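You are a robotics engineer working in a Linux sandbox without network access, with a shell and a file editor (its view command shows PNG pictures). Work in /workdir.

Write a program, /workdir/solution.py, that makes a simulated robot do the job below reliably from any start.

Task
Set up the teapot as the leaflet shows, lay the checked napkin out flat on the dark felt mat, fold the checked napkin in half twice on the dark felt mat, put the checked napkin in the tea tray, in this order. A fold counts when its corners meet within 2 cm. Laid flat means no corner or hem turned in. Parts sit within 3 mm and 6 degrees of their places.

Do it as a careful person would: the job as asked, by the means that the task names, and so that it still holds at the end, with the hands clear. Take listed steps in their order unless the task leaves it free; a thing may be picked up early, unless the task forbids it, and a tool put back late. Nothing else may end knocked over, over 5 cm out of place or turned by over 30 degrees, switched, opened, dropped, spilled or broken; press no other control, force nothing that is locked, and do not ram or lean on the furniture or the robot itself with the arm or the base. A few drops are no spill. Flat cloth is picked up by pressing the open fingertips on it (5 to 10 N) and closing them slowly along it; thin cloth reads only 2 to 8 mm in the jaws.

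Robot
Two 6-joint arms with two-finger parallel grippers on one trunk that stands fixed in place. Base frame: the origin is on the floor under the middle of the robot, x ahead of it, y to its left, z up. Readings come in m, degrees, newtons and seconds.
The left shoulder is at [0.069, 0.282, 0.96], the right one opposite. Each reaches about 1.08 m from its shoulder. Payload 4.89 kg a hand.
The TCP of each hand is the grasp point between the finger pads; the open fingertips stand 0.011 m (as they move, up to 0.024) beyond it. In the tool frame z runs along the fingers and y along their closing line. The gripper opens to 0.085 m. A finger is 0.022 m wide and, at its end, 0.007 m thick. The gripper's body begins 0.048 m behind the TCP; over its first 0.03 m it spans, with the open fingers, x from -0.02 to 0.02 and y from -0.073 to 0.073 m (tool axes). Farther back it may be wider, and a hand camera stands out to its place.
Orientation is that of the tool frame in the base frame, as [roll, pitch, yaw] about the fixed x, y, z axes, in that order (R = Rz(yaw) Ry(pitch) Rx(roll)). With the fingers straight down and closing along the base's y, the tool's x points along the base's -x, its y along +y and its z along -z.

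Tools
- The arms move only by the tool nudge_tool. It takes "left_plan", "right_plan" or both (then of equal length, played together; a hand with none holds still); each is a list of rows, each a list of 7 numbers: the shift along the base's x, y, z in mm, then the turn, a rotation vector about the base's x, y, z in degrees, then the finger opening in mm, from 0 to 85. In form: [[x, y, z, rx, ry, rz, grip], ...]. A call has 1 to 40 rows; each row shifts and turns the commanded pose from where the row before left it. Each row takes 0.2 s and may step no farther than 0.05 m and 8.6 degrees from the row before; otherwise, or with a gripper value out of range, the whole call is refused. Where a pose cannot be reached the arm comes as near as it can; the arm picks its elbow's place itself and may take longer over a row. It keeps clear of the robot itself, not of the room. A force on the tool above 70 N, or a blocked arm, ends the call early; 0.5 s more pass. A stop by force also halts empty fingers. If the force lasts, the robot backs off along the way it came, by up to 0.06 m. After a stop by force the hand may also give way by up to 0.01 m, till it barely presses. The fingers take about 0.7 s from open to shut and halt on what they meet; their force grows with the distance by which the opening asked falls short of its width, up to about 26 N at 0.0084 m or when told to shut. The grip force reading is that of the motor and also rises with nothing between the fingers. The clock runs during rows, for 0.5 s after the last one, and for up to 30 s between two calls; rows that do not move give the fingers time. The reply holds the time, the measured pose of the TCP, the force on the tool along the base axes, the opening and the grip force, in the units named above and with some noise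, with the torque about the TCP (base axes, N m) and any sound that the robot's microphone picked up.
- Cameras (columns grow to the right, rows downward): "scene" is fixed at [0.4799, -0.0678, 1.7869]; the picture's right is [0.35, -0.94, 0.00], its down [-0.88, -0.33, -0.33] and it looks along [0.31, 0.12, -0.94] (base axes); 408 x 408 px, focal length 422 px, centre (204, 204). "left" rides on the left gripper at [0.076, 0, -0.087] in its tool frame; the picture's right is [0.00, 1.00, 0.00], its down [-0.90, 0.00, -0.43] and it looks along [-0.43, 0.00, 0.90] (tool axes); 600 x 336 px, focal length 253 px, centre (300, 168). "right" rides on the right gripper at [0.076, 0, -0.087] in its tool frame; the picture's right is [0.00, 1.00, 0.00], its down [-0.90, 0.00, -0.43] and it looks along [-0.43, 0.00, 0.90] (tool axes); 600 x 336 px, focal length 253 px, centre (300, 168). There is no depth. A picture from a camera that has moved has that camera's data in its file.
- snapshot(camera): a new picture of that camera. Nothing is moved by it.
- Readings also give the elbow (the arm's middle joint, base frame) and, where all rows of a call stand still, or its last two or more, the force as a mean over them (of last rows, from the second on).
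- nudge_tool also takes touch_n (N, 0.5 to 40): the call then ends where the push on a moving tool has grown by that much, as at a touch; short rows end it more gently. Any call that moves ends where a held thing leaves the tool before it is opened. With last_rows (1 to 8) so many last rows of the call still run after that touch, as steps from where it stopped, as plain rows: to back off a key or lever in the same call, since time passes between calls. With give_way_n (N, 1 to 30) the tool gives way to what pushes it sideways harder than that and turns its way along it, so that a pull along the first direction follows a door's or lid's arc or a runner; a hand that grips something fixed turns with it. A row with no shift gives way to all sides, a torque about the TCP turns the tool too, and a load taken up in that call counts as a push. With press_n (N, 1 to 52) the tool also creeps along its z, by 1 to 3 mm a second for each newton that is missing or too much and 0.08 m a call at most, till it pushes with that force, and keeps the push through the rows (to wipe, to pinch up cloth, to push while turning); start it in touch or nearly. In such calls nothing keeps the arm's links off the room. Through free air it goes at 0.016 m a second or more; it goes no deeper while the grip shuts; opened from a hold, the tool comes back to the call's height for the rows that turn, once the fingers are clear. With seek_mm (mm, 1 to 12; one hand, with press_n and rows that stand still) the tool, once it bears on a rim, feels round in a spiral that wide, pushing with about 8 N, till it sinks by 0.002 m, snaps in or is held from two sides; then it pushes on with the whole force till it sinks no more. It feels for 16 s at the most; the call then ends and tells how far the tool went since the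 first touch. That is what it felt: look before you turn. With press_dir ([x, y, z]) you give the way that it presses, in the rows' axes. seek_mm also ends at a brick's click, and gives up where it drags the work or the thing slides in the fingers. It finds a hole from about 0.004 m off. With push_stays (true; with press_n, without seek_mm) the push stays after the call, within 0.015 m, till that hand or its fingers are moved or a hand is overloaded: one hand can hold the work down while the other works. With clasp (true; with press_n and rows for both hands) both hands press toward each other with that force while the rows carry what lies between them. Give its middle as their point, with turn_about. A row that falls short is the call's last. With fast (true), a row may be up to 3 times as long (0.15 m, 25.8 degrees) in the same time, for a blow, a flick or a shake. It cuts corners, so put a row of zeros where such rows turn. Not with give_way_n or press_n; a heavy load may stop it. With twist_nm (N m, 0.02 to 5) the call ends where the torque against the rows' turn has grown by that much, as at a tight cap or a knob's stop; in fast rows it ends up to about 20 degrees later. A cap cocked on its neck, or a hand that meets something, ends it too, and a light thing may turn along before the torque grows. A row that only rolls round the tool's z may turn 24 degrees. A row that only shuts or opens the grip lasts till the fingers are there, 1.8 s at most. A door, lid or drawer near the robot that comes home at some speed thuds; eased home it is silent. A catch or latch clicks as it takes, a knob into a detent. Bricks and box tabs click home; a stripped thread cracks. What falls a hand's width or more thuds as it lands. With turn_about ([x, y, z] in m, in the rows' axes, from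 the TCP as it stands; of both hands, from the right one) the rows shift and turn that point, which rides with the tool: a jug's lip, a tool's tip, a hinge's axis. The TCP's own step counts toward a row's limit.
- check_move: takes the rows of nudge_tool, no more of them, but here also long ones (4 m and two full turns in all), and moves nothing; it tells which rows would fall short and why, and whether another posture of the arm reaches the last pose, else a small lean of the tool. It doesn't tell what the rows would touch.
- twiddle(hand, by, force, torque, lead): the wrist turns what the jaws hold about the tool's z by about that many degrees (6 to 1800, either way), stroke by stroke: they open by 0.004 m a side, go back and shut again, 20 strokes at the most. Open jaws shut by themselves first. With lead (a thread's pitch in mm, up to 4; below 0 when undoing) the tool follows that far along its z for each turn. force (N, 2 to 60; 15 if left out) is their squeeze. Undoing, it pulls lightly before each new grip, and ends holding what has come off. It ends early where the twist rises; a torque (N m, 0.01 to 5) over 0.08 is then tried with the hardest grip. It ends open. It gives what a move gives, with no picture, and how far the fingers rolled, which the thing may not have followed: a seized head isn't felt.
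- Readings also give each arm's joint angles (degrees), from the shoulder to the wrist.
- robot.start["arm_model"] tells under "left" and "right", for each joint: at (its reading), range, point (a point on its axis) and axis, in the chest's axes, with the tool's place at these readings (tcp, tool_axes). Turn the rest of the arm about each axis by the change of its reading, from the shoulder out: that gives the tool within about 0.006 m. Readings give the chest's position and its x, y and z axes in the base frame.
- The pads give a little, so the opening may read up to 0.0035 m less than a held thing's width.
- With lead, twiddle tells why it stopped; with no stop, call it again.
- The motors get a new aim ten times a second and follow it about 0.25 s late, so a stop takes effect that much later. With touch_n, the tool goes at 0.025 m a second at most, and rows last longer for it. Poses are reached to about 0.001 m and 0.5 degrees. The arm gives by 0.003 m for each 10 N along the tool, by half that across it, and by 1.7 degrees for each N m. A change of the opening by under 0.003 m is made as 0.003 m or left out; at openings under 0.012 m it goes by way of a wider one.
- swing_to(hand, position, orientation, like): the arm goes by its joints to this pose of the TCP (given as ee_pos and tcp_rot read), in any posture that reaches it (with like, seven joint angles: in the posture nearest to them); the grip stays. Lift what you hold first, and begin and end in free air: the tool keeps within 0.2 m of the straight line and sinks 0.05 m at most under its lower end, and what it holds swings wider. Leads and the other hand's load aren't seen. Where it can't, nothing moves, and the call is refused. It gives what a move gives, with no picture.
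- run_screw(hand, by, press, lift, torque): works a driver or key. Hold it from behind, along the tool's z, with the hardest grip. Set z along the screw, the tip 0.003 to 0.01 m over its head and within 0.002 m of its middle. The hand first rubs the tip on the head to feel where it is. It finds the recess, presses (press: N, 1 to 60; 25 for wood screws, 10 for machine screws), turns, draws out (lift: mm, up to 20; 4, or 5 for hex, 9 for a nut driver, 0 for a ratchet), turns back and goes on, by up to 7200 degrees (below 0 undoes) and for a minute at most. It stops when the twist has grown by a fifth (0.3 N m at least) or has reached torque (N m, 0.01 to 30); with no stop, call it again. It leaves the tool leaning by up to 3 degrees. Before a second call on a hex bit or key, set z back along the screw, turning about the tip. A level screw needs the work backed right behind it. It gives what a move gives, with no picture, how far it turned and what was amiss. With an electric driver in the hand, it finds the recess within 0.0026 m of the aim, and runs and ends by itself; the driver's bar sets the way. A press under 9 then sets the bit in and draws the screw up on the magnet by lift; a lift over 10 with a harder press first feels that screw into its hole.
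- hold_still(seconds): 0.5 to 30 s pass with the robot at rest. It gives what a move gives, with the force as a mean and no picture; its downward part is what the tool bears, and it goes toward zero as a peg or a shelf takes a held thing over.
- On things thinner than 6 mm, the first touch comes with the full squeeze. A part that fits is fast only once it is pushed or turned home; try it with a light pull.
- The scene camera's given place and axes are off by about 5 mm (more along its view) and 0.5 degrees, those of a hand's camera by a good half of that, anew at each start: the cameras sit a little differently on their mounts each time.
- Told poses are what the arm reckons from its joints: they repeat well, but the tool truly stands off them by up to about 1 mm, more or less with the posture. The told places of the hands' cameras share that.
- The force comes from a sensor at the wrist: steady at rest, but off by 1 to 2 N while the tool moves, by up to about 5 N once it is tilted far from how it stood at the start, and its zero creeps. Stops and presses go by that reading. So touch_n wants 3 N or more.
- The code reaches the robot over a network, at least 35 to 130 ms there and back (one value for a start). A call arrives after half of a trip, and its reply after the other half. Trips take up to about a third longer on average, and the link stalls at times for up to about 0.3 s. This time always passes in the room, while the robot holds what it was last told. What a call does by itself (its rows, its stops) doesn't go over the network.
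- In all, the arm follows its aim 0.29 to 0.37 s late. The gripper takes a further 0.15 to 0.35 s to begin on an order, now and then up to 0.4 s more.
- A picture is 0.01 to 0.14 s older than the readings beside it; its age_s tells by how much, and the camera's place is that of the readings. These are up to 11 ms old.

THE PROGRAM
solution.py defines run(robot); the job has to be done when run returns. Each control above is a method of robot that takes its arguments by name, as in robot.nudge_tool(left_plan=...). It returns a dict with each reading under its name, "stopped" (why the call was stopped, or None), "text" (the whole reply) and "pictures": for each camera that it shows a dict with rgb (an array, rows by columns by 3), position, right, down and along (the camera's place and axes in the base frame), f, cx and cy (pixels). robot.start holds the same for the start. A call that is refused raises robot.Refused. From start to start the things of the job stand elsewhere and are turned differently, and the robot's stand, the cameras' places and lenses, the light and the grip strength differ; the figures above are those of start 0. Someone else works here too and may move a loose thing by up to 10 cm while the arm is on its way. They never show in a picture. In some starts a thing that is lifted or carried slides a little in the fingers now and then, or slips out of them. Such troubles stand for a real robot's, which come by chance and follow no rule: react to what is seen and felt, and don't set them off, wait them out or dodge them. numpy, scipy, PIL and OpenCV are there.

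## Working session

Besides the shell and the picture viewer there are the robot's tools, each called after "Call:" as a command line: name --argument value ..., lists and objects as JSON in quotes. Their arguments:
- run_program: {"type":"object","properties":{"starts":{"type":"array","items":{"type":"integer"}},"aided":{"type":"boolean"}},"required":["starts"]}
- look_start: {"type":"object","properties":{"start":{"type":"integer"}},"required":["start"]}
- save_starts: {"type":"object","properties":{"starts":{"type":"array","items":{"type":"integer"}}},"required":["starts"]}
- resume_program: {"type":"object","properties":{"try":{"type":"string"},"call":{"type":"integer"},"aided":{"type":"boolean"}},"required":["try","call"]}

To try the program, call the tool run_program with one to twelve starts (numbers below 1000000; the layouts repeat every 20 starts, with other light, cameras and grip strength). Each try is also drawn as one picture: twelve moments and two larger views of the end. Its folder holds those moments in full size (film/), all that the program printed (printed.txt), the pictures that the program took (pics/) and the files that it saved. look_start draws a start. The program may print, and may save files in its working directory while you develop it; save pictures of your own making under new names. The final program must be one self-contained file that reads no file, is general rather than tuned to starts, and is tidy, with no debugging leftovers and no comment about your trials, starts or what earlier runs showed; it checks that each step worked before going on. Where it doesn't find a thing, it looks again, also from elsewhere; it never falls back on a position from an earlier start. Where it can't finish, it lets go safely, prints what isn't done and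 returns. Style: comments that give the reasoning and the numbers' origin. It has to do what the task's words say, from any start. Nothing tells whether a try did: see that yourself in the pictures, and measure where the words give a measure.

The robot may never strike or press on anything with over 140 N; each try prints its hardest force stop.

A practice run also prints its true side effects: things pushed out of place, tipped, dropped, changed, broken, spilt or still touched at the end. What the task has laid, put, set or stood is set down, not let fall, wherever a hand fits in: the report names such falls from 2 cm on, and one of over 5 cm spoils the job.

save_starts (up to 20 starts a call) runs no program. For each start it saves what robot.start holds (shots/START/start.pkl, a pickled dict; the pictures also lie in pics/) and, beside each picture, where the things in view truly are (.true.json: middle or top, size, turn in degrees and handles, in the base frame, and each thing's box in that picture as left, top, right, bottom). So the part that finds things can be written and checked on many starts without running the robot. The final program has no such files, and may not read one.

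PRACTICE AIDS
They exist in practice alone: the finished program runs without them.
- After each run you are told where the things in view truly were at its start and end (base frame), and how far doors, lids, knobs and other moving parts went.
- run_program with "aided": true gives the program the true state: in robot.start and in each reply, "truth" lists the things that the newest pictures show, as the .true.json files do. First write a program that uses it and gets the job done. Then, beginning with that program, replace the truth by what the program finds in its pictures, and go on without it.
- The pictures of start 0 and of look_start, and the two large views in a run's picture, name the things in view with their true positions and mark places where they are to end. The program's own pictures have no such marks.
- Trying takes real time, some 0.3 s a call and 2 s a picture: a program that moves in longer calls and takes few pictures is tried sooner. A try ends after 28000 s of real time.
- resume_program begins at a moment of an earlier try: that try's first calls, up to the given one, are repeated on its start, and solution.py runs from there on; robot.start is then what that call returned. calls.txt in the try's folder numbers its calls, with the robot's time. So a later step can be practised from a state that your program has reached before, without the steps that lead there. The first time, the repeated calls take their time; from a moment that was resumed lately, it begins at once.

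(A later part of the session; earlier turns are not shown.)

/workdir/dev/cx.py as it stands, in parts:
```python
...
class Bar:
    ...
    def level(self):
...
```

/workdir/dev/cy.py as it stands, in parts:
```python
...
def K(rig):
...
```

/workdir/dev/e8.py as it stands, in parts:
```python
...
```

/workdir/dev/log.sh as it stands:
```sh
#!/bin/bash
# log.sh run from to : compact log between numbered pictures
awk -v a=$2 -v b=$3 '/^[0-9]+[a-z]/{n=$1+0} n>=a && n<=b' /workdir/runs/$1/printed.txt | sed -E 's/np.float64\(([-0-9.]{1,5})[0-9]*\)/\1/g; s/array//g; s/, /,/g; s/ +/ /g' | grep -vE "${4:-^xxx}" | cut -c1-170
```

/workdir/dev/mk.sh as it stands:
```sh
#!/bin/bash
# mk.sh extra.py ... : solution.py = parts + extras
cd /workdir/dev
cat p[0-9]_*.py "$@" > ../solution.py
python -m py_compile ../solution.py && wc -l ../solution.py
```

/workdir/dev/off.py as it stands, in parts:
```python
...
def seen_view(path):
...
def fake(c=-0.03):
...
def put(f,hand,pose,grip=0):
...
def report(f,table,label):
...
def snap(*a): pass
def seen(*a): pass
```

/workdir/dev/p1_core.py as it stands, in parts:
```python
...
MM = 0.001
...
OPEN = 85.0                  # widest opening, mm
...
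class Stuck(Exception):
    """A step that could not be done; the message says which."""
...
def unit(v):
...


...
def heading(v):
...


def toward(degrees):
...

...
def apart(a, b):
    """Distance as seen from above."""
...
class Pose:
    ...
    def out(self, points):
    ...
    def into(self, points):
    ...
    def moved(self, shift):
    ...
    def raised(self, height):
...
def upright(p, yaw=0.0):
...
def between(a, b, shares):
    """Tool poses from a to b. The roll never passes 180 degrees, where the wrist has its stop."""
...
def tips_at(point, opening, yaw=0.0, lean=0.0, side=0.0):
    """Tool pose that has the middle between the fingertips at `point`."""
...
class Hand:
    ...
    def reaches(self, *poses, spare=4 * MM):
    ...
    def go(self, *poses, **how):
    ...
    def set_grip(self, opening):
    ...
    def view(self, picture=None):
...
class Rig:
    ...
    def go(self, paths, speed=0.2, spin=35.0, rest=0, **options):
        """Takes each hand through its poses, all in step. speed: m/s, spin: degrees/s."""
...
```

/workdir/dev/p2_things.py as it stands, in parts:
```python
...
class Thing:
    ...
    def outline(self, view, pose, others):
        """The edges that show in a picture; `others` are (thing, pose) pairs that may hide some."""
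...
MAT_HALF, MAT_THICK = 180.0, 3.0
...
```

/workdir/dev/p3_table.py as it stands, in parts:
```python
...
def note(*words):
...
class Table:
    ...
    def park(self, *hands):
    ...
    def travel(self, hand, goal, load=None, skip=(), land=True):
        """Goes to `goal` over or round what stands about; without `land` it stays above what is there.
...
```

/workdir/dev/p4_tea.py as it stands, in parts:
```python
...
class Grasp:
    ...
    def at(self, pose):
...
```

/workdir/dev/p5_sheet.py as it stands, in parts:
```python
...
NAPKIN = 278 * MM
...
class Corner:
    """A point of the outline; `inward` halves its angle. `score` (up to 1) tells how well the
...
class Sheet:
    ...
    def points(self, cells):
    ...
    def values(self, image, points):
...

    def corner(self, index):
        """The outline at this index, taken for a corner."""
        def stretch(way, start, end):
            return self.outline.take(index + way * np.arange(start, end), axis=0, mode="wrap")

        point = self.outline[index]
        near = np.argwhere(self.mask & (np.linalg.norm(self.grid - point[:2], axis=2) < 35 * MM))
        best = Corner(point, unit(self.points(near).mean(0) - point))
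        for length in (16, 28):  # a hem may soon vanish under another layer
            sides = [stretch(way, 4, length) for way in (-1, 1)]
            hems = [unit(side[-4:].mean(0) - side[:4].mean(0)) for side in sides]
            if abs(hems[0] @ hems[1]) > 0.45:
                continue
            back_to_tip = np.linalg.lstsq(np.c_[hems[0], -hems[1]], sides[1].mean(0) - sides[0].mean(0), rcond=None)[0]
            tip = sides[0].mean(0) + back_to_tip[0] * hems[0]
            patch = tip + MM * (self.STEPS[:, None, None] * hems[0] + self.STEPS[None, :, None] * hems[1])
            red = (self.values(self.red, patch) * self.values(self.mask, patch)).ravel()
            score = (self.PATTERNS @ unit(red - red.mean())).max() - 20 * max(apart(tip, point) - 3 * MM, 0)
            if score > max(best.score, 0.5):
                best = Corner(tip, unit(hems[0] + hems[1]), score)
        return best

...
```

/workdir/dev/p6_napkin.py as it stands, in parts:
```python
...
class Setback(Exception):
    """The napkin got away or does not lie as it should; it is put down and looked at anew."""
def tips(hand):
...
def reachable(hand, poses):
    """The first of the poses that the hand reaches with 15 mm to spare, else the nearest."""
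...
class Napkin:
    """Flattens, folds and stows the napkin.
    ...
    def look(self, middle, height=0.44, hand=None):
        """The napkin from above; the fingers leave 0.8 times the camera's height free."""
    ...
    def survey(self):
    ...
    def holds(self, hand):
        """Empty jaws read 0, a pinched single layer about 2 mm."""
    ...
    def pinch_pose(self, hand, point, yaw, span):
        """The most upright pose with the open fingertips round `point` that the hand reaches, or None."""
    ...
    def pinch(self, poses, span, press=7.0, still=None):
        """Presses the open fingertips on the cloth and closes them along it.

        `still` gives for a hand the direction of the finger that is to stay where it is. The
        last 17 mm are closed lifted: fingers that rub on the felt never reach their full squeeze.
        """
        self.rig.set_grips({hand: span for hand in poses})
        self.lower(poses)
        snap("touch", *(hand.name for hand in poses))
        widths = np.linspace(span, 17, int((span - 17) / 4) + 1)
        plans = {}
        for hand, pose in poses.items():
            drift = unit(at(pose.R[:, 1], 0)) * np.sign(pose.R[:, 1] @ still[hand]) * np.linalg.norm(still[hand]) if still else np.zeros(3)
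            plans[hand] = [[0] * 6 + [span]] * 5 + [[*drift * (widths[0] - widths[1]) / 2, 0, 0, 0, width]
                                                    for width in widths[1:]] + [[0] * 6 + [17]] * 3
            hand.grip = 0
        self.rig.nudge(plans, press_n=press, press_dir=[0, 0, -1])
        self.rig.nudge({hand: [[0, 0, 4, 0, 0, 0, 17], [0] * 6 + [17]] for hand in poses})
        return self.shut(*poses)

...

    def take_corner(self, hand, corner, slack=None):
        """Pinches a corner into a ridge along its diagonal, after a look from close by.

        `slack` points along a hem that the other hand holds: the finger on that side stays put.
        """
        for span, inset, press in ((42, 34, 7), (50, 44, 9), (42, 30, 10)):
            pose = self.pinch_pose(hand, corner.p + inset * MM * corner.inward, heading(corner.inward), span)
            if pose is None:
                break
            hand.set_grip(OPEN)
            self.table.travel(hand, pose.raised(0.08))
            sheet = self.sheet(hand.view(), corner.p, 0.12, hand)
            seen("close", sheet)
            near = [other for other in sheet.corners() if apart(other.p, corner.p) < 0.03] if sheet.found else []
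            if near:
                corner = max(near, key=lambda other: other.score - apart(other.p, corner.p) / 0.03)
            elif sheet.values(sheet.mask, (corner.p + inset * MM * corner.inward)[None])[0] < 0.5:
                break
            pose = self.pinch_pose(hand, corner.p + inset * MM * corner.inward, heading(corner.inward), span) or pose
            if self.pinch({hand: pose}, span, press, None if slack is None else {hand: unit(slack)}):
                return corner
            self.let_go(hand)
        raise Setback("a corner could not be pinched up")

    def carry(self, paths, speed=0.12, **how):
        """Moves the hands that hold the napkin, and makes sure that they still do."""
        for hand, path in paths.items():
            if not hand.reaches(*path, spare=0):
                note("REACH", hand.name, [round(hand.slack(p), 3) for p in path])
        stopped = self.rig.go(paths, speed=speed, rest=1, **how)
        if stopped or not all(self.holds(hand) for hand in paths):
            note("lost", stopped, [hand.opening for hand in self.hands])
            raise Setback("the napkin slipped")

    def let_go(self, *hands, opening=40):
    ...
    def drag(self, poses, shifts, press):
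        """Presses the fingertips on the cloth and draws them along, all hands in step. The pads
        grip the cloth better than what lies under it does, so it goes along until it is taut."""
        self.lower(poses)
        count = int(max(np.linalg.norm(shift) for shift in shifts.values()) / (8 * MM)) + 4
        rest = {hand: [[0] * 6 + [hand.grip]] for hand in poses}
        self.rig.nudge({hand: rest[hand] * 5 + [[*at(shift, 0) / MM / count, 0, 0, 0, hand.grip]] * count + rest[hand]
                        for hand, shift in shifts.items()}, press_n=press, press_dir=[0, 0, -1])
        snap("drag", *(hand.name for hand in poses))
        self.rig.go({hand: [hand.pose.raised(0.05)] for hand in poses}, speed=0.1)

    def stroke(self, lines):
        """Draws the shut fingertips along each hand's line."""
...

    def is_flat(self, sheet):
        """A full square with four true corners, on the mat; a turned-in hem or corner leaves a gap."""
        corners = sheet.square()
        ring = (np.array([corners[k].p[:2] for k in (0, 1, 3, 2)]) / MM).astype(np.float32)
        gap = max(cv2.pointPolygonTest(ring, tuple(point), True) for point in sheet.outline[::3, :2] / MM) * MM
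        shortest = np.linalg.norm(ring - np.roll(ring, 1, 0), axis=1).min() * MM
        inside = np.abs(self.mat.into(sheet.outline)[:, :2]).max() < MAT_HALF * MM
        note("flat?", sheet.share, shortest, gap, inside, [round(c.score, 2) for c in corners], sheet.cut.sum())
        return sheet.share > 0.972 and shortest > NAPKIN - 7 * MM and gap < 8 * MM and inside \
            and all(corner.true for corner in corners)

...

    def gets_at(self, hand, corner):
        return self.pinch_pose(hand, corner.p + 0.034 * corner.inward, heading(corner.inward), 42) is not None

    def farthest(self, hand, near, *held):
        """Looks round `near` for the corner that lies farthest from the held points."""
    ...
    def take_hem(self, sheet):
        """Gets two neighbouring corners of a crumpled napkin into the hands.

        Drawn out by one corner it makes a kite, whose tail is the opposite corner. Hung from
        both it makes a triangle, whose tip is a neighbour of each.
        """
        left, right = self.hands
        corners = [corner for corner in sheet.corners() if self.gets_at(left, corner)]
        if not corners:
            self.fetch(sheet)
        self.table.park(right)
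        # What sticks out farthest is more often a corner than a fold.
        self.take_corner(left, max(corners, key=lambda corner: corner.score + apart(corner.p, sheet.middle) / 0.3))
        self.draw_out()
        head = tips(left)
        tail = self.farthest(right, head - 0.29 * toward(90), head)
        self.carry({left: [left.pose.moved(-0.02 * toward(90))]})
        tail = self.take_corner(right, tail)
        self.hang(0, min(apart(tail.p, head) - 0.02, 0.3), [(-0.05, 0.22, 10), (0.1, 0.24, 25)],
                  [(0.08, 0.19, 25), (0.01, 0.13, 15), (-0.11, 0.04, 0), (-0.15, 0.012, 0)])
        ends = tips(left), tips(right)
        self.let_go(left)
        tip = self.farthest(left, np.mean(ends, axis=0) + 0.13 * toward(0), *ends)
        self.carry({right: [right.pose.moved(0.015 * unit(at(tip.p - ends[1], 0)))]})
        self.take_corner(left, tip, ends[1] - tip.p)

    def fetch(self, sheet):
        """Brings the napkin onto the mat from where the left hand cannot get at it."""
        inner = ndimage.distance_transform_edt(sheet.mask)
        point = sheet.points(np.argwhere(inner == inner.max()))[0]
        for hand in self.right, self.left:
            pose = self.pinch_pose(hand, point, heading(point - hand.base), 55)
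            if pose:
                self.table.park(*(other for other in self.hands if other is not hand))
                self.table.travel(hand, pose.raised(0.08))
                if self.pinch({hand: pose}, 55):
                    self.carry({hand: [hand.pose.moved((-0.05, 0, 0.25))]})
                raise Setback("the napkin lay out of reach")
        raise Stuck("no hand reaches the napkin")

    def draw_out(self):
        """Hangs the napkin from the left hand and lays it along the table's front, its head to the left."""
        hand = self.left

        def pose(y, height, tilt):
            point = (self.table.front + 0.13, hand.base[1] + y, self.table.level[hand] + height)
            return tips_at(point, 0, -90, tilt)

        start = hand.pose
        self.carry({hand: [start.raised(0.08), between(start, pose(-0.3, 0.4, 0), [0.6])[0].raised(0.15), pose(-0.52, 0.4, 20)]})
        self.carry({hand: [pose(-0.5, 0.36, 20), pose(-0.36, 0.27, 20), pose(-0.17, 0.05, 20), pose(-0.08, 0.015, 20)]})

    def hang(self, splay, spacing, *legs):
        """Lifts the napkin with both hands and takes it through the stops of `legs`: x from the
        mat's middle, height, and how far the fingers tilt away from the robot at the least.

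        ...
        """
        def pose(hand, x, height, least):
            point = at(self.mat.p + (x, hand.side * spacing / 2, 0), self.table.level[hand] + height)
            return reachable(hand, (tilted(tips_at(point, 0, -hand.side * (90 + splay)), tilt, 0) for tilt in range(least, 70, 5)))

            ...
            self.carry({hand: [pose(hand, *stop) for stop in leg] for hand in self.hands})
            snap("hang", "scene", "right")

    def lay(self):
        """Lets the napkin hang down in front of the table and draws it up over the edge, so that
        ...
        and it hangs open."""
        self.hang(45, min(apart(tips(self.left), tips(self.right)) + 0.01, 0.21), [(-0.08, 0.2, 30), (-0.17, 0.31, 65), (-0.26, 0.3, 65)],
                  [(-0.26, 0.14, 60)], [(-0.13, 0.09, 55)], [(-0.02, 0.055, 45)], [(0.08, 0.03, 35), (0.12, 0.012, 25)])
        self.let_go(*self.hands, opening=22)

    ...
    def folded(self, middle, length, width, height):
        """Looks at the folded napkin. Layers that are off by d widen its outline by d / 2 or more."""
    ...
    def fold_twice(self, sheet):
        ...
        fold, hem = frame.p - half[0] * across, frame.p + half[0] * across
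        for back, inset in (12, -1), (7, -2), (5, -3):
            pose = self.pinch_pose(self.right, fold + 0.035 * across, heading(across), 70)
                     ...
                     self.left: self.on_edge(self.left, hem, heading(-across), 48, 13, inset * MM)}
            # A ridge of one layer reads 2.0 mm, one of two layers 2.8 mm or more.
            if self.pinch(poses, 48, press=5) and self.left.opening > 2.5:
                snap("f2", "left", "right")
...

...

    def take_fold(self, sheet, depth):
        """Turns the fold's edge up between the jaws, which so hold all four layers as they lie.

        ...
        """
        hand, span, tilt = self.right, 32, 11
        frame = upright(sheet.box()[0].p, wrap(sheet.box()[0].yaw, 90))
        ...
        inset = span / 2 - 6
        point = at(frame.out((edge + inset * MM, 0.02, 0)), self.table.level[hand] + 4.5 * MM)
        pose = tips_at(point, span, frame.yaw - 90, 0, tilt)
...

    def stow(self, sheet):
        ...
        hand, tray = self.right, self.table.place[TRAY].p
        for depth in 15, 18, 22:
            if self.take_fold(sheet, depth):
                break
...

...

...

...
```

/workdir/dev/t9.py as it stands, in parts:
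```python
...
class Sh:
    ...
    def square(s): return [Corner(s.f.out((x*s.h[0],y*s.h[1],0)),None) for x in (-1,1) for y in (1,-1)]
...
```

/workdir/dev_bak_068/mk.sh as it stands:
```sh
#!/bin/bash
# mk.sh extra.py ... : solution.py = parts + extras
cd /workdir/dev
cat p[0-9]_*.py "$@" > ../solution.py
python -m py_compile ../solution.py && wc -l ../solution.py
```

View /workdir/v/a.png

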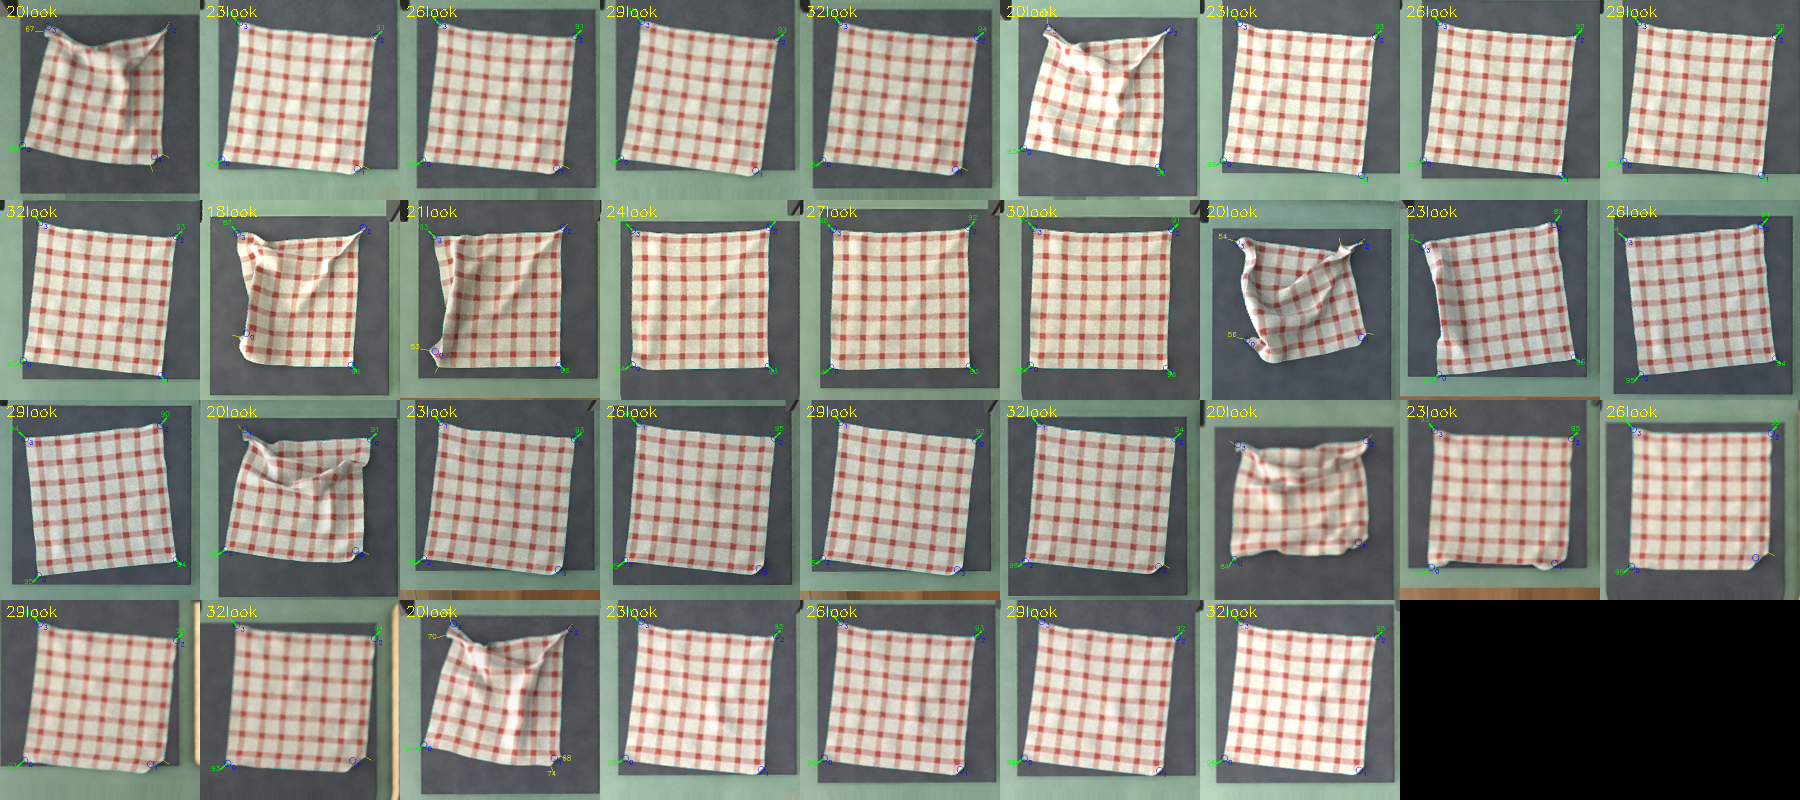

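```bash
cd /workdir/dev; cat lib.py; grep -n "def seen_view" -A14 off.py; python - <<'E'
s=open('p5_sheet.py').read()
old=s[s.index('    def corner(self, index):'):s.index('            patch = tip + MM')]
new='''    def hems_meet(self, index, start, end):
        """Where the outline would come to a point if it ran on as it does from `start` to `end` mm
        before and after this index, and the two hems' directions from there."""
        sides = [self.outline.take(index + way * np.arange(start, end), axis=0, mode="wrap") for way in (-1, 1)]
        hems = [unit(side[-4:].mean(0) - side[:4].mean(0)) for side in sides]
        back_to_tip = np.linalg.lstsq(np.c_[hems[0], -hems[1]], sides[1].mean(0) - sides[0].mean(0), rcond=None)[0]
        return sides[0].mean(0) + back_to_tip[0] * hems[0], hems

    def bluntness(self, corner):
        """How much of the tip is missing at this corner of an open napkin."""
        tip, _ = self.hems_meet(np.linalg.norm(self.outline - corner.p, axis=1).argmin(), 35, 90)
        return max(((tip - self.outline) @ unit(tip - self.middle)).min(), 0)

    def corner(self, index):
        """The outline at this index, taken for a corner."""
        point = self.outline[index]
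        near = np.argwhere(self.mask & (np.linalg.norm(self.grid - point[:2], axis=2) < 35 * MM))
        best = Corner(point, unit(self.points(near).mean(0) - point))
        for length in (16, 28):  # a hem may soon vanish under another layer
            tip, hems = self.hems_meet(index, 4, length)
            if abs(hems[0] @ hems[1]) > 0.45:
                continue
'''
s=s.replace(old,new)
open('p5_sheet.py','w').write(s)
E
```

```text
import os
_d=os.path.dirname(os.path.abspath(__file__))
import glob
for _f in sorted(glob.glob(_d+'/p[0-9]_*.py')): exec(compile(open(_f).read(),_f,'exec'))
from tl import *
def mount_of(run,cam):
    fs=sorted(glob.glob(f'/workdir/runs/{run}/pics/*_{cam}.png'))[:3]
    return camera_on_tool([ld(f) for f in fs])[0]
def hview(p,mount,opening=85,cast=(0,0)):
    g=told_pose(p)@CAMERA.inverse()
    return View(p,g@mount,g,opening,cast)
def draw(view,items,sc=3,crop=None,rot=True):
    im=cv2.resize(view.rgb[:,:,::-1],None,fx=sc,fy=sc,interpolation=cv2.INTER_CUBIC)
    allp=[]
    for th,pose in items:
        pts,t=th.edges(pose.into(view.camera.p)); pts=pose.out(pts); pts=pts[view.shows(pts)]
        px=(view.pixel(pts)+.5)*sc-.5; allp.append(px)
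        for x,y in px: cv2.circle(im,(int(round(x)),int(round(y))),1,(0,0,255),-1)
    if crop:
        a=np.concatenate(allp); c=(a.min(0)+a.max(0))/2
        im=cv2.getRectSubPix(im,(crop,crop),tuple(map(float,c)))
    return cv2.rotate(im,cv2.ROTATE_180) if rot else im
def save(ims,name='a',cols=3):
    H=max(i.shape[0] for i in ims); W=max(i.shape[1] for i in ims); rows=(len(ims)+cols-1)//cols
    M=np.zeros((rows*H,min(cols,len(ims))*W,3),np.uint8)
    for k,i in enumerate(ims): M[k//cols*H:k//cols*H+i.shape[0],k%cols*W:k%cols*W+i.shape[1]]=i
    cv2.imwrite(f'/workdir/v/{name}.png',M)
3:def seen_view(path):
4-    d=pickle.load(open('/workdir/runs/'+path+'.pkl','rb'))
5-    v=View(dict(rgb=d['rgb'],f=d['f'],cx=d['c'][0]+.5,cy=d['c'][1]+.5),Pose(*d['cam']),None if d['grip'] is None else Pose(*d['grip']),d['opening'],d['cast'])
6-    return Sheet(v,d['low'],d['low']+np.array(d['shape'])*MM-1e-6,d['z']),d['t']
7-class Fake:
8-    """kinematic stand-in: records poses"""
9-    def __init__(s,start): s.start=start; s.r={k:v for k,v in start.items() if k!='pictures'}; s.r['stopped']=None; s.log=[]
10-    def hold_still(s,**k): return s.r
11-    def nudge_tool(s,**k):
12-        n=len(k.get('left_plan',k.get('right_plan')))
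13-        for i in range(n):
14-            for h in ('left','right'):
15-                if h+'_plan' in k:
16-                    row=k[h+'_plan'][i]
17-                    assert np.linalg.norm(row[:3])<=50.01 and np.linalg.norm(row[3:6])<=8.61,row
```

```bash
cd /workdir/dev; cat > t10.py <<'E'
from off import *
import glob
for s in (0,2,4,13,5,14,10,15,3,11):
    for f in sorted(glob.glob(f'/workdir/runs/065_start{s}/*look.pkl'), key=lambda f:int(os.path.basename(f)[:-8]))[:22]:
        sh,t=seen_view(f[len('/workdir/runs/'):-4])
        if not sh.found or sh.share<0.94: continue
        c=sh.square(); K=np.array(t['own_corners'])
        z=[K[np.linalg.norm(K-k.p,axis=1).argmin(),2] for k in c]
        print(s,os.path.basename(f)[:-8],'%.3f'%sh.share,t['lies_open'],[int(round(sh.bluntness(k)/MM)) for k in c],[int(k.score*100) for k in c],[int(q*1000-744) for q in z],end=' | ' if False else '\n')
E
python t10.py | awk '{k=$1; n[k]++; if (n[k]<=4 || n[k]%3==0) print}' | tr -d ,
```

```text
0 23 0.968 0.98 [0 12 0 0] [96 0 94 91] [0 18 0 4]
0 26 0.966 0.98 [0 12 2 0] [97 0 93 92] [0 17 0 3]
0 29 0.975 0.99 [0 12 0 0] [96 0 95 93] [0 17 0 3]
0 32 0.975 0.99 [0 13 2 0] [96 0 95 94] [0 17 0 3]
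0 38 0.977 1.0 [0 12 1 0] [96 0 95 93] [0 17 0 3]
0 82 0.966 0.97 [4 0 4 4] [95 97 95 86] [0 3 0 12]
2 23 0.972 1.0 [0 1 0 0] [96 97 94 93] [3 4 10 6]
2 26 0.974 1.0 [0 1 0 0] [96 96 95 92] [3 4 5 4]
2 29 0.976 1.0 [0 0 0 0] [97 96 95 92] [3 4 6 4]
2 32 0.976 1.0 [0 0 0 0] [97 96 96 93] [3 4 5 3]
4 24 0.961 0.98 [6 1 2 0] [94 96 94 92] [2 9 8 5]
4 27 0.971 1.0 [5 1 2 0] [94 95 96 92] [0 9 8 6]
4 30 0.975 0.99 [4 1 1 0] [94 95 95 94] [0 9 8 4]
4 33 0.976 0.99 [4 1 0 0] [94 95 96 93] [0 9 8 5]
13 26 0.969 0.99 [1 2 2 0] [95 94 94 91] [5 10 0 0]
13 29 0.978 1.0 [1 2 2 1] [95 94 94 92] [5 10 0 0]
5 23 0.962 0.98 [0 13 0 3] [95 0 96 93] [0 20 1 0]
5 26 0.972 1.0 [0 14 0 2] [95 0 96 95] [0 20 1 0]
5 29 0.972 0.99 [0 14 0 4] [95 0 96 92] [0 20 1 0]
5 32 0.971 0.99 [1 16 1 4] [96 0 95 94] [0 20 1 0]
5 38 0.971 0.99 [1 13 1 5] [94 0 96 94] [0 19 1 0]
5 67 0.987 1.0 [3 0 0 10] [95 96 93 68] [0 0 6 16]
5 76 0.986 1.0 [3 0 0 6] [96 96 94 85] [0 0 6 18]
14 26 0.970 0.99 [3 17 0 1] [95 0 94 95] [6 21 10 0]
14 29 0.969 0.98 [2 16 0 1] [93 0 93 95] [3 21 10 0]
14 32 0.972 0.98 [3 16 0 2] [93 0 94 94] [5 21 10 0]
14 35 0.971 0.98 [2 17 0 3] [94 0 95 94] [2 21 10 -1]
14 39 0.974 0.99 [2 16 1 3] [95 0 93 95] [4 21 9 0]
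14 78 0.983 0.99 [15 3 0 5] [0 95 95 93] [0 0 6 17]
10 23 0.966 0.99 [1 10 0 0] [96 0 96 93] [10 15 6 5]
10 26 0.971 0.99 [1 10 0 0] [96 0 96 93] [11 15 6 3]
10 29 0.974 1.0 [1 11 0 0] [96 0 95 92] [7 15 6 3]
10 32 0.975 1.0 [1 10 0 0] [96 0 96 95] [10 14 6 3]
10 38 0.975 1.0 [1 11 0 0] [95 0 94 94] [9 15 6 2]
10 64 0.978 1.0 [1 5 5 0] [96 90 90 93] [0 15 0 0]
15 79 0.951 0.96 [4 0 5 0] [96 96 85 86] [-1 10 0 0]
15 82 0.991 1.0 [5 3 3 3] [95 89 90 90] [0 16 0 0]
3 26 0.945 0.96 [1 12 8 3] [94 0 87 94] [3 15 0 4]
3 29 0.971 0.99 [1 12 6 2] [96 0 83 92] [3 16 0 4]
3 32 0.970 0.99 [0 11 4 3] [97 0 90 92] [4 16 0 4]
3 35 0.981 1.0 [0 11 6 3] [97 0 86 93] [2 16 0 4]
3 39 0.979 1.0 [1 12 4 2] [97 0 89 93] [3 16 0 4]
```

```bash
cd /workdir/runs; for s in 0 2 4 13 15 10 5 14 3 11; do grep -E -B6 "^[0-9]+f2" 065_start$s/printed.txt | grep -E "^(shut|edge|[0-9]+f2)" | sed -E 's/np.float64\(([-0-9.]{1,5})[0-9]*\)/\1/g; s/array//g; s/, /,/g; s/ +/ /g' | sed "s/^/$s: /" | cut -c1-175; done
```

```text
0: edge right [-1.5703 -1.4549 -0.9617]
0: edge left [5.8916 6.3335 6.6823]
0: shut [('right',2.0,4.2),('left',3.7,26.0)]
0: 99f2 t 1047.1 open 0.46 K [[942,48,744],[926,45,756],[772,216,748],[771,220,749]] tips [[849,126,747],[768,46,748]] w [3.7,2.0]
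2: edge right [-3.1326 -2.3541 -1.686 ]
2: edge left [2.7421 3.5032 4.7882]
2: shut [('right',2.0,20.5),('left',2.8,21.0)]
2: 43f2 t 607.4 open 0.45 K [[757,119,744],[946,-31,744],[943,-34,747],[755,110,747]] tips [[846,36,746],[774,-54,748]] w [2.8,2.0]
4: edge right [-3.1212 -2.7112 -2.2645]
4: edge left [2.9254 3.5392 4.4105]
4: shut [('right',2.0,29.9),('left',2.7,29.8)]
4: 44f2 t 632.2 open 0.45 K [[740,13,744],[945,-113,744],[943,-114,747],[746,7,754]] tips [[837,-56,747],[776,-154,749]] w [2.7,2.0]
13: edge right [-3.1878 -3.0124 -2.7943]
13: edge left [3.7757 4.5221 5.7038]
13: shut [('right',2.0,4.5),('left',2.7,36.1)]
13: 40f2 t 574.8 open 0.46 K [[757,116,744],[946,-34,744],[940,-39,745],[755,114,744]] tips [[844,35,747],[771,-56,749]] w [2.7,2.0]
15: edge right [-5.0884 -4.8653 -4.6555]
15: edge left [6.0488 6.5147 7.2805]
15: shut [('right',2.8,2.3),('left',2.5,27.5)]
15: 92f2no t 1052.2 open 0.45 K [[764,164,748],[760,153,747],[936,1,748],[939,2,748]] tips [[847,79,748],[770,-9,746]] w [2.5,2.8]
15: edge right [-10.5251 -9.3269 -8.0021]
15: edge left [14.1584 15.6575 16.9128]
15: shut [('right',2.0,28.7),('left',3.1,27.9)]
15: 99f2 t 1096.0 open 0.4 K [[782,151,752],[769,143,748],[926,16,747],[926,18,747]] tips [[841,73,747],[766,-11,747]] w [3.1,2.0]
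10: edge right [-5.9107 -4.786 -3.9043]
10: edge left [5.702 7.1026 8.8789]
10: shut [('right',1.5,34.3),('left',2.5,33.4)]
10: 74f2no t 808.9 open 0.44 K [[759,91,767],[756,103,763],[941,-36,745],[945,-30,744]] tips [[844,37,748],[771,-52,747]] w [2.5,1.5]
10: edge right [-14.7728 -12.642 -11.1254]
10: edge left [14.7015 15.7853 17.5653]
10: shut [('right',8.5,4.6),('left',2.7,34.9)]
10: 81f2 t 853.7 open 0.44 K [[756,102,755],[736,92,744],[935,-43,745],[939,-39,744]] tips [[839,32,748],[766,-59,748]] w [2.7,8.5]
```

```bash
cd /workdir/dev; python - <<'E'
s=open('p6_napkin.py').read()
def rep(a,b,new):
    global s
    i=s.index(a); j=s.index(b,i); s=s[:i]+new+s[j:]
rep('    def take_corner(','    def carry(','''    def take_corner(self, hand, corner, slack=None):
        """Pinches a corner into a ridge along its diagonal, after a look from close by. Returns the
        corner and how far inside it the hand holds.

        `slack` points along a hem that the other hand holds: the finger on that side stays put.
        That corner lies on another, and only the upper one is wanted: two read over 2.6 mm.
        """
        bites = [(42, 34 * MM, 7), (50, 44 * MM, 9), (46, 36 * MM, 10)]
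        for span, inset, press in bites if slack is None else bites[1:] * 2:
            pose = self.pinch_pose(hand, corner.p + inset * corner.inward, heading(corner.inward), span)
            if pose is None:
                break
            hand.set_grip(OPEN)
            self.table.travel(hand, pose.raised(0.08))
            sheet = self.sheet(hand.view(), corner.p, 0.12, hand)
            seen("close", sheet)
            near = [other for other in sheet.corners() if apart(other.p, corner.p) < 0.03] if sheet.found else []
            if near:
                corner = max(near, key=lambda other: other.score - apart(other.p, corner.p) / 0.03)
            elif sheet.values(sheet.mask, (corner.p + inset * corner.inward)[None])[0] < 0.5:
                break
            pose = self.pinch_pose(hand, corner.p + inset * corner.inward, heading(corner.inward), span) or pose
            if self.pinch({hand: pose}, span, press, None if slack is None else {hand: unit(slack)}) \\
                    and (slack is None or hand.opening < 2.6):
                return corner, inset
            self.let_go(hand)
        raise Setback("a corner could not be pinched up")

''')
rep('    def is_flat(','    def gets_at(','''    def sweep(self, hand, corner):
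        """Brushes outward over a corner, just clear of the cloth: that turns back a tip that lies on top."""
        start, end = (at(corner.p + inset * corner.inward, self.table.level[hand] + 3 * MM) for inset in (0.035, -0.03))
        for lean in range(0, 46, 5):
            poses = [tips_at(point, 0, heading(end - hand.base), lean) for point in (start, end)]
            if hand.reaches(*poses, *(pose.raised(0.05) for pose in poses)):
                break
        hand.set_grip(0)
        self.table.travel(hand, poses[0].raised(0.05))
        hand.go(poses[0].raised(11 * MM * np.sin(np.radians(lean))), speed=0.06, rest=1)
        hand.go(poses[1].raised(11 * MM * np.sin(np.radians(lean))), speed=0.04)
        hand.go(poses[1].raised(0.05), speed=0.1)

    def is_open(self, sheet):
        """A full square on the mat; a turned-in hem leaves a gap between the outline and its corners."""
        corners = sheet.square()
        ring = (np.array([corners[k].p[:2] for k in (0, 1, 3, 2)]) / MM).astype(np.float32)
        gap = max(cv2.pointPolygonTest(ring, tuple(point), True) for point in sheet.outline[::3, :2] / MM) * MM
        inside = np.abs(self.mat.into(sheet.outline)[:, :2]).max() < MAT_HALF * MM
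        note("flat?", sheet.share, gap, inside, [int(100 * c.score) for c in corners], [int(sheet.bluntness(c) / MM) for c in corners], sheet.cut.sum())
        return sheet.share > 0.965 and gap < 9 * MM and inside

    def flatten(self):
        sheet = self.survey()
        for attempt in range(3):
            if attempt > 0 or sheet.share < 0.9:
                self.take_hem(sheet)
                self.lay()
                sheet = self.look(self.mat.p)
            swept = False
            # Each stroke has to open it further, else it only presses creases into what is folded.
            for way, least in zip((-1, 1) * 3, (0.55, 0.7, 0.88, 0.93, 0.94, 0.95)):
                if not sheet.found or sheet.share < least:
                    break
                blunt = [(hand, corner) for hand, corner in zip(self.hands * 2, sheet.square()) if sheet.bluntness(corner) > 7 * MM]
                if blunt and sheet.share > 0.93 and not swept:
                    for hand, corner in blunt:
                        self.sweep(hand, corner)
                    sheet, swept = self.look(sheet.middle), True
                if self.is_open(sheet) and max(map(sheet.bluntness, sheet.square())) < (15 if swept else 7) * MM:
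                    return sheet
                sheet = self.look(self.smooth(sheet, way))
            sheet = self.survey()
        raise Stuck("the napkin does not lie flat")

    def smooth(self, sheet, way):
        """Draws the near (-1) or the far (1) corners out to where those of a flat napkin would be.
        What trails comes out smooth; a hem that is turned under unrolls by half of the way drawn."""
        corners = sheet.square()
        near, far = corners[:2], corners[2:]
        led = far if way > 0 else near
        across = sum(left.p - right.p for left, right in (near, far))
        along = sum(b.p - a.p for a, b in zip(near, far))
        yaw = np.clip((heading(along) + heading(across) - 90) / 2, -4, 4)
        extent = np.ptp(sheet.outline @ toward(yaw))
        lack = max(NAPKIN - min(extent, *(apart(a.p, b.p) for a, b in zip(near, far))), 0)
        hem = np.mean([corner.p for corner in led], axis=0)
        middle = hem + way * (2 * lack + 0.012 - NAPKIN / 2) * toward(yaw) - self.mat.p
        frame = upright(at(self.mat.p + np.clip(middle, (-0.026, -0.018, 0), (0.022, 0.018, 0)), sheet.z), yaw)
        lines = {}
        for hand, corner in zip(self.hands, led):
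            # A tip that is turned in would keep a crease where it is pressed.
            deeper = 0 if corner.true else 0.018 * unit(sheet.middle - corner.p)
            start = corner.p + 0.024 * unit(corner.inward + unit(sheet.middle - corner.p))
            goal = frame.out((way * (NAPKIN / 2 - 0.017), hand.side * (NAPKIN / 2 - 0.016), 0))
            lines[hand] = start + deeper, goal + deeper
        note("smooth", way, yaw, lack, frame.p, [b - a for a, b in lines.values()])
        self.stroke(lines)
        return frame.p

''')
rep('        # What sticks out farthest is more','    def fetch(','''        # What sticks out farthest is more often a corner than a fold.
        _, inset = self.take_corner(left, max(corners, key=lambda corner: corner.score + apart(corner.p, sheet.middle) / 0.3))
        self.draw_out()
        head = tips(left)
        tail = self.farthest(right, head - 0.29 * toward(90), head)
        note("kite", apart(tail.p, head), inset, tail.score)
        self.carry({left: [left.pose.moved(-0.02 * toward(90))]})
        tail, other = self.take_corner(right, tail)
        # The tips hang 18 cm down. They touch at a flat angle and trail for as far again; else
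        # the lower one stays turned under, and pinching the upper one creases it for good.
        self.hang(0, min(apart(tail.p, head) + 0.02, np.sqrt(2) * NAPKIN - inset - 0.012) - other, 0.02,
                  [(-0.05, 0.23, 10), (0.17, 0.23, 30)], [(0.15, 0.2, 30), (0.04, 0.145, 25), (-0.13, 0.04, 5), (-0.175, 0.012, 0)])
        ends = tips(left), tips(right)
        self.let_go(left)
        tip = self.farthest(left, np.mean(ends, axis=0) + 0.13 * toward(0), *ends)
        self.carry({right: [right.pose.moved(0.015 * unit(at(tip.p - ends[1], 0)))]})
        self.take_corner(left, tip, ends[1] - tip.p)

''')
rep('        start = hand.pose\n        self.carry({hand: [start.raised(0.08), between','        self.carry({hand: [pose(-0.5, 0.36','''        start, top = hand.pose, pose(-0.52, 0.4, 20)
        middle = between(start, pose(-0.3, 0.4, 0), [0.6])[0].raised(0.15)
        middle = reachable(hand, (middle.moved(back * unit(at(hand.base - middle.p, 0))) for back in np.arange(0, 0.2, 0.02)))
        self.carry({hand: [start.raised(0.08), middle, top]})
''')
s=s.replace('''    def hang(self, splay, spacing, *legs):''','''    def hang(self, splay, spacing, aside, *legs):''')
s=s.replace('''(x, hand.side * spacing / 2, 0)''','''(x, aside + hand.side * spacing / 2, 0)''')
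s=s.replace('''            snap("hang", "scene", "right")''','''            snap("hang", "scene")''')
rep('        self.hang(45, min(','        self.let_go(*self.hands, opening=22)','''        self.hang(45, min(apart(tips(self.left), tips(self.right)) + 0.01, 0.21), 0, [(-0.1, 0.2, 30), (-0.17, 0.31, 65), (-0.26, 0.3, 65)],
                  [(-0.26, 0.14, 60), (-0.13, 0.09, 55), (-0.02, 0.055, 45), (0.08, 0.03, 35), (0.12, 0.012, 25)])
''')
s=s.replace("for back, inset in (12, -1), (7, -2), (5, -3):","for back, inset in (10, -1), (6, -2), (5, -3):")
s=s.replace("two layers 2.8 mm or more","two layers 2.5 mm or more").replace("self.left.opening > 2.5","self.left.opening > 2.3")
s=s.replace("def take_fold(self, sheet, depth):","def take_fold(self, sheet, span, tilt, depth):").replace("hand, span, tilt = self.right, 32, 11","hand = self.right")
s=s.replace('''        for depth in 15, 18, 22:
            if self.take_fold(sheet, depth):''','''        for bite in (32, 11, 15), (37, 8, 20), (40, 14, 24), (40, 5, 28):
            if self.take_fold(sheet, *bite):''')
s=s.replace('''self.table.level[hand] + 4.5 * MM)''','''self.table.level[hand] + 5 * MM)''')
s=s.replace('''        snap("touch", *(hand.name for hand in poses))\n''','').replace('''        snap("drag", *(hand.name for hand in poses))\n''','')
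open('p6_napkin.py','w').write(s)
E
grep -n "take_corner" p6_napkin.py; cat t9.py; sed -n 17,60p off.py
```

```text
141:    def take_corner(self, hand, corner, slack=None):
315:        _, inset = self.take_corner(left, max(corners, key=lambda corner: corner.score + apart(corner.p, sheet.middle) / 0.3))
321:        tail, other = self.take_corner(right, tail)
330:        self.take_corner(left, tip, ends[1] - tip.p)
from off import *
import lib; lib.snap=snap; lib.seen=seen; lib.note=lambda *a: print(*a) if a[0]=='REACH' else None
class Sh:
    def __init__(s,p,yaw,half): s.f=upright(p,yaw); s.h=np.array(half); s.middle=s.f.p
    def box(s): return s.f,s.h
    def square(s): return [Corner(s.f.out((x*s.h[0],y*s.h[1],0)),None) for x in (-1,1) for y in (1,-1)]
for c in (0.07,-0.03,-0.13):
    f,table=fake(c); n=Napkin(table); L,R=n.hands
    n.folded=lambda *a: None; n.sheet=lambda *a: None; L.view=R.view=lambda: None
    def oe(hand,point,yaw,span,lean,inset):
        pose=n.on_cloth(hand, upright(point,yaw).out((inset+0.011,0,0)),span,yaw,lean); hand.set_grip(OPEN); table.travel(hand,reachable(hand, (tilted(backed(pose, 0.06), tilt, 0) for tilt in range(0, 21, 5)))); print(hand.name,hand.slack(pose),hand.slack(pose.raised(0.05))); return pose
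    n.on_edge=oe
    sh=n.shut
    def shut(*h):
        sh(*h); f.r['left_grip_width']=0.003 if L in h else f.r['left_grip_width']
    n.shut=shut
    table.park(); f.log.clear()
    n.fold_once(Sh((0.82,c,0.745),3,(0.139,0.139))); report(f,table,'f1 %.2f'%c)
    table.park(); f.log.clear()
    n.fold_twice(Sh(n.mat.p+(-0.015,0.025-0.05*c,0),n.slant,(0.07,0.139))); report(f,table,'f2')
    table.park(); f.log.clear()
    n.stow(Sh(n.mat.p-(0,0.05+0.3*c,0),-5,(0.07,0.07))); report(f,table,'stow')
                    assert np.linalg.norm(row[:3])<=50.01 and np.linalg.norm(row[3:6])<=8.61,row
                    s.r[h+'_ee_pos']=np.array(s.r[h+'_ee_pos'])+np.array(row[:3])*MM
                    R=turned(row[3:6])@Rotation.from_euler('xyz',s.r[h+'_tcp_rot'],degrees=True).as_matrix()
                    s.r[h+'_tcp_rot']=Rotation.from_matrix(R).as_euler('xyz',degrees=True)
                    s.r[h+'_grip_width']=max(row[6],2)*MM
            s.log.append([h.pose for h in s.rig.hands]+[[h.opening for h in s.rig.hands]])
        return s.r
def fake(c=-0.03):
    st=S('009_start1'); f=Fake(st['start']); table=load_state(f,'/workdir/runs/009_start1/state.pkl'); f.rig=table.rig
    for t in table.place: table.place[t]=table.place[t].moved((0,c+0.03,0))
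    return f,table
def put(f,hand,pose,grip=0):
    f.r[hand.name+'_ee_pos']=pose.p-hand.bias; f.r[hand.name+'_tcp_rot']=Rotation.from_matrix(pose.R).as_euler('xyz',degrees=True); f.r[hand.name+'_grip_width']=max(grip,2)*MM; hand.grip=grip
def report(f,table,label):
    L,R=table.rig.hands; posts=table.posts()
    sl=np.array([[L.slack(a),R.slack(b)] for a,b,_ in f.log])
    cl=np.array([[table.clearance(p.out(gripper_points(o)),posts) for p,o in zip((a,b),w)] for a,b,w in f.log])
    hh=[np.linalg.norm(a.out(gripper_points(w[0]))[:,None]-b.out(gripper_points(w[1])),axis=2).min() for a,b,w in f.log]
    lo=np.array([[p.out(gripper_points(o)[-81:])[:,2].min()-0.743 for p,o in zip((a,b),w)] for a,b,w in f.log])
    print(label,'slack',sl.min(0),sl.argmin(0),'/',len(sl),'clear',cl.min(0),cl.argmin(0),'hands',round(min(hh),3),'body z',lo.min(0)); f.log.clear()
def snap(*a): pass
def seen(*a): pass
```

```bash
cd /workdir/dev; cat > t11.py <<'E'
from off import *
import lib; lib.snap=snap; lib.seen=seen; lib.note=lambda *a: print(*a) if a[0]=='REACH' else None
for c in (0.07,-0.03,-0.13):
    f,table=fake(c); n=Napkin(table); L,R=n.hands
    for x,y,yaw in ((0.92,c+0.4,180),(0.7,c+0.42,-45),(0.88,c+0.25,100),(0.9,c+0.45,-130)):
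        table.park(); p=n.pinch_pose(L,np.array([x,y,0.74]),yaw,42)
        if p is None: print('no pose'); continue
        put(f,L,p); f.log.clear(); n.draw_out(); report(f,table,'draw %.2f'%c)
    head=tips(L); put(f,R,n.pinch_pose(R,head-(0,0.29,0),90,42))
    n.hang(0,0.313,0.02,[(-0.05, 0.23, 10), (0.17, 0.23, 30)], [(0.15, 0.2, 30), (0.04, 0.145, 25), (-0.13, 0.04, 5), (-0.175, 0.012, 0)]); report(f,table,'tri')
    put(f,L,n.pinch_pose(L,n.mat.p+(-0.03,0.02,0),180,50)); n.lay(); report(f,table,'lay')
E
python t11.py
```

```text
draw 0.07 slack [0.0048 0.4419] [40  0] / 68 clear [0.0967 0.1   ] [0 0] hands 0.384 body z [0.0682 0.3151]
draw 0.07 slack [0.0048 0.4419] [34  0] / 62 clear [0.1 0.1] [0 0] hands 0.384 body z [0.0682 0.3151]
draw 0.07 slack [0.0048 0.4419] [31  0] / 59 clear [0.1 0.1] [0 0] hands 0.384 body z [0.0682 0.3151]
draw 0.07 slack [0.0048 0.4419] [35  0] / 63 clear [0.1 0.1] [0 0] hands 0.384 body z [0.0682 0.3151]
tri slack [0.0657 0.0301] [22 23] / 42 clear [0.1    0.0461] [ 0 41] hands 0.228 body z [0.0829 0.0825]
lay slack [0.105  0.0533] [46 46] / 56 clear [0.1    0.0457] [ 0 46] hands 0.07 body z [0.0582 0.0578]
draw -0.03 slack [0.0048 0.4419] [38  0] / 66 clear [0.0984 0.1   ] [0 0] hands 0.384 body z [0.0682 0.3151]
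draw -0.03 slack [0.0048 0.4419] [31  0] / 59 clear [0.1 0.1] [0 0] hands 0.384 body z [0.0682 0.3151]
draw -0.03 slack [0.0048 0.4419] [30  0] / 58 clear [0.1 0.1] [0 0] hands 0.384 body z [0.0682 0.3151]
draw -0.03 slack [0.0048 0.4419] [32  0] / 60 clear [0.1 0.1] [0 0] hands 0.384 body z [0.0682 0.3151]
tri slack [0.0396 0.0465] [25 25] / 45 clear [0.1    0.0461] [ 0 43] hands 0.228 body z [0.0829 0.0825]
lay slack [0.0671 0.0928] [ 3 46] / 56 clear [0.1    0.0457] [ 0 47] hands 0.069 body z [0.0582 0.0578]
draw -0.13 slack [0.0048 0.4419] [37  0] / 65 clear [0.1 0.1] [0 0] hands 0.384 body z [0.0682 0.3151]
draw -0.13 slack [0.0048 0.4419] [28  0] / 56 clear [0.1 0.1] [0 0] hands 0.384 body z [0.0682 0.3151]
draw -0.13 slack [0.0048 0.4419] [30  0] / 58 clear [0.1 0.1] [0 0] hands 0.384 body z [0.0682 0.3151]
draw -0.13 slack [0.0048 0.4419] [30  0] / 58 clear [0.1 0.1] [0 0] hands 0.384 body z [0.0682 0.3151]
tri slack [0.0208 0.0702] [29 29] / 49 clear [0.1    0.0461] [ 0 47] hands 0.228 body z [0.0829 0.0808]
lay slack [0.0116 0.1218] [ 3 46] / 56 clear [0.1    0.0457] [ 0 49] hands 0.069 body z [0.0582 0.0578]
```

```bash
cd /workdir/dev; sed -i 's/pose(-0.52, 0.4, 20)/pose(-0.52, 0.4, 28)/; s/pose(-0.5, 0.36, 20)/pose(-0.5, 0.36, 28)/' p6_napkin.py; python t11.py | grep draw | cut -c1-50 | head -4; sed -i 's/^LIMIT = .*/LIMIT = 900/' e8.py; cat >> dbg.py <<'E'
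import builtins, sys
_log = open("log.txt", "w") if __name__ != "lib" and "lib" not in sys.modules else sys.stdout
def print(*a, **k):
    builtins.print(*a, file=_log, flush=True)
    if a and str(a[0]).startswith(("TEA DONE", "ALL DONE", "STUCK", "starting on", "Traceback")): builtins.print(*a)
E
sed -i 's/printed.txt/log.txt/' log.sh; ./mk.sh dbg.py e8.py
```

```text
draw 0.07 slack [0.0272 0.4419] [25  0] / 68 clear
draw 0.07 slack [0.0293 0.4419] [34  0] / 62 clear
draw 0.07 slack [0.0275 0.4419] [19  0] / 59 clear
draw 0.07 slack [0.0293 0.4419] [35  0] / 63 clear
2057 ../solution.py
```

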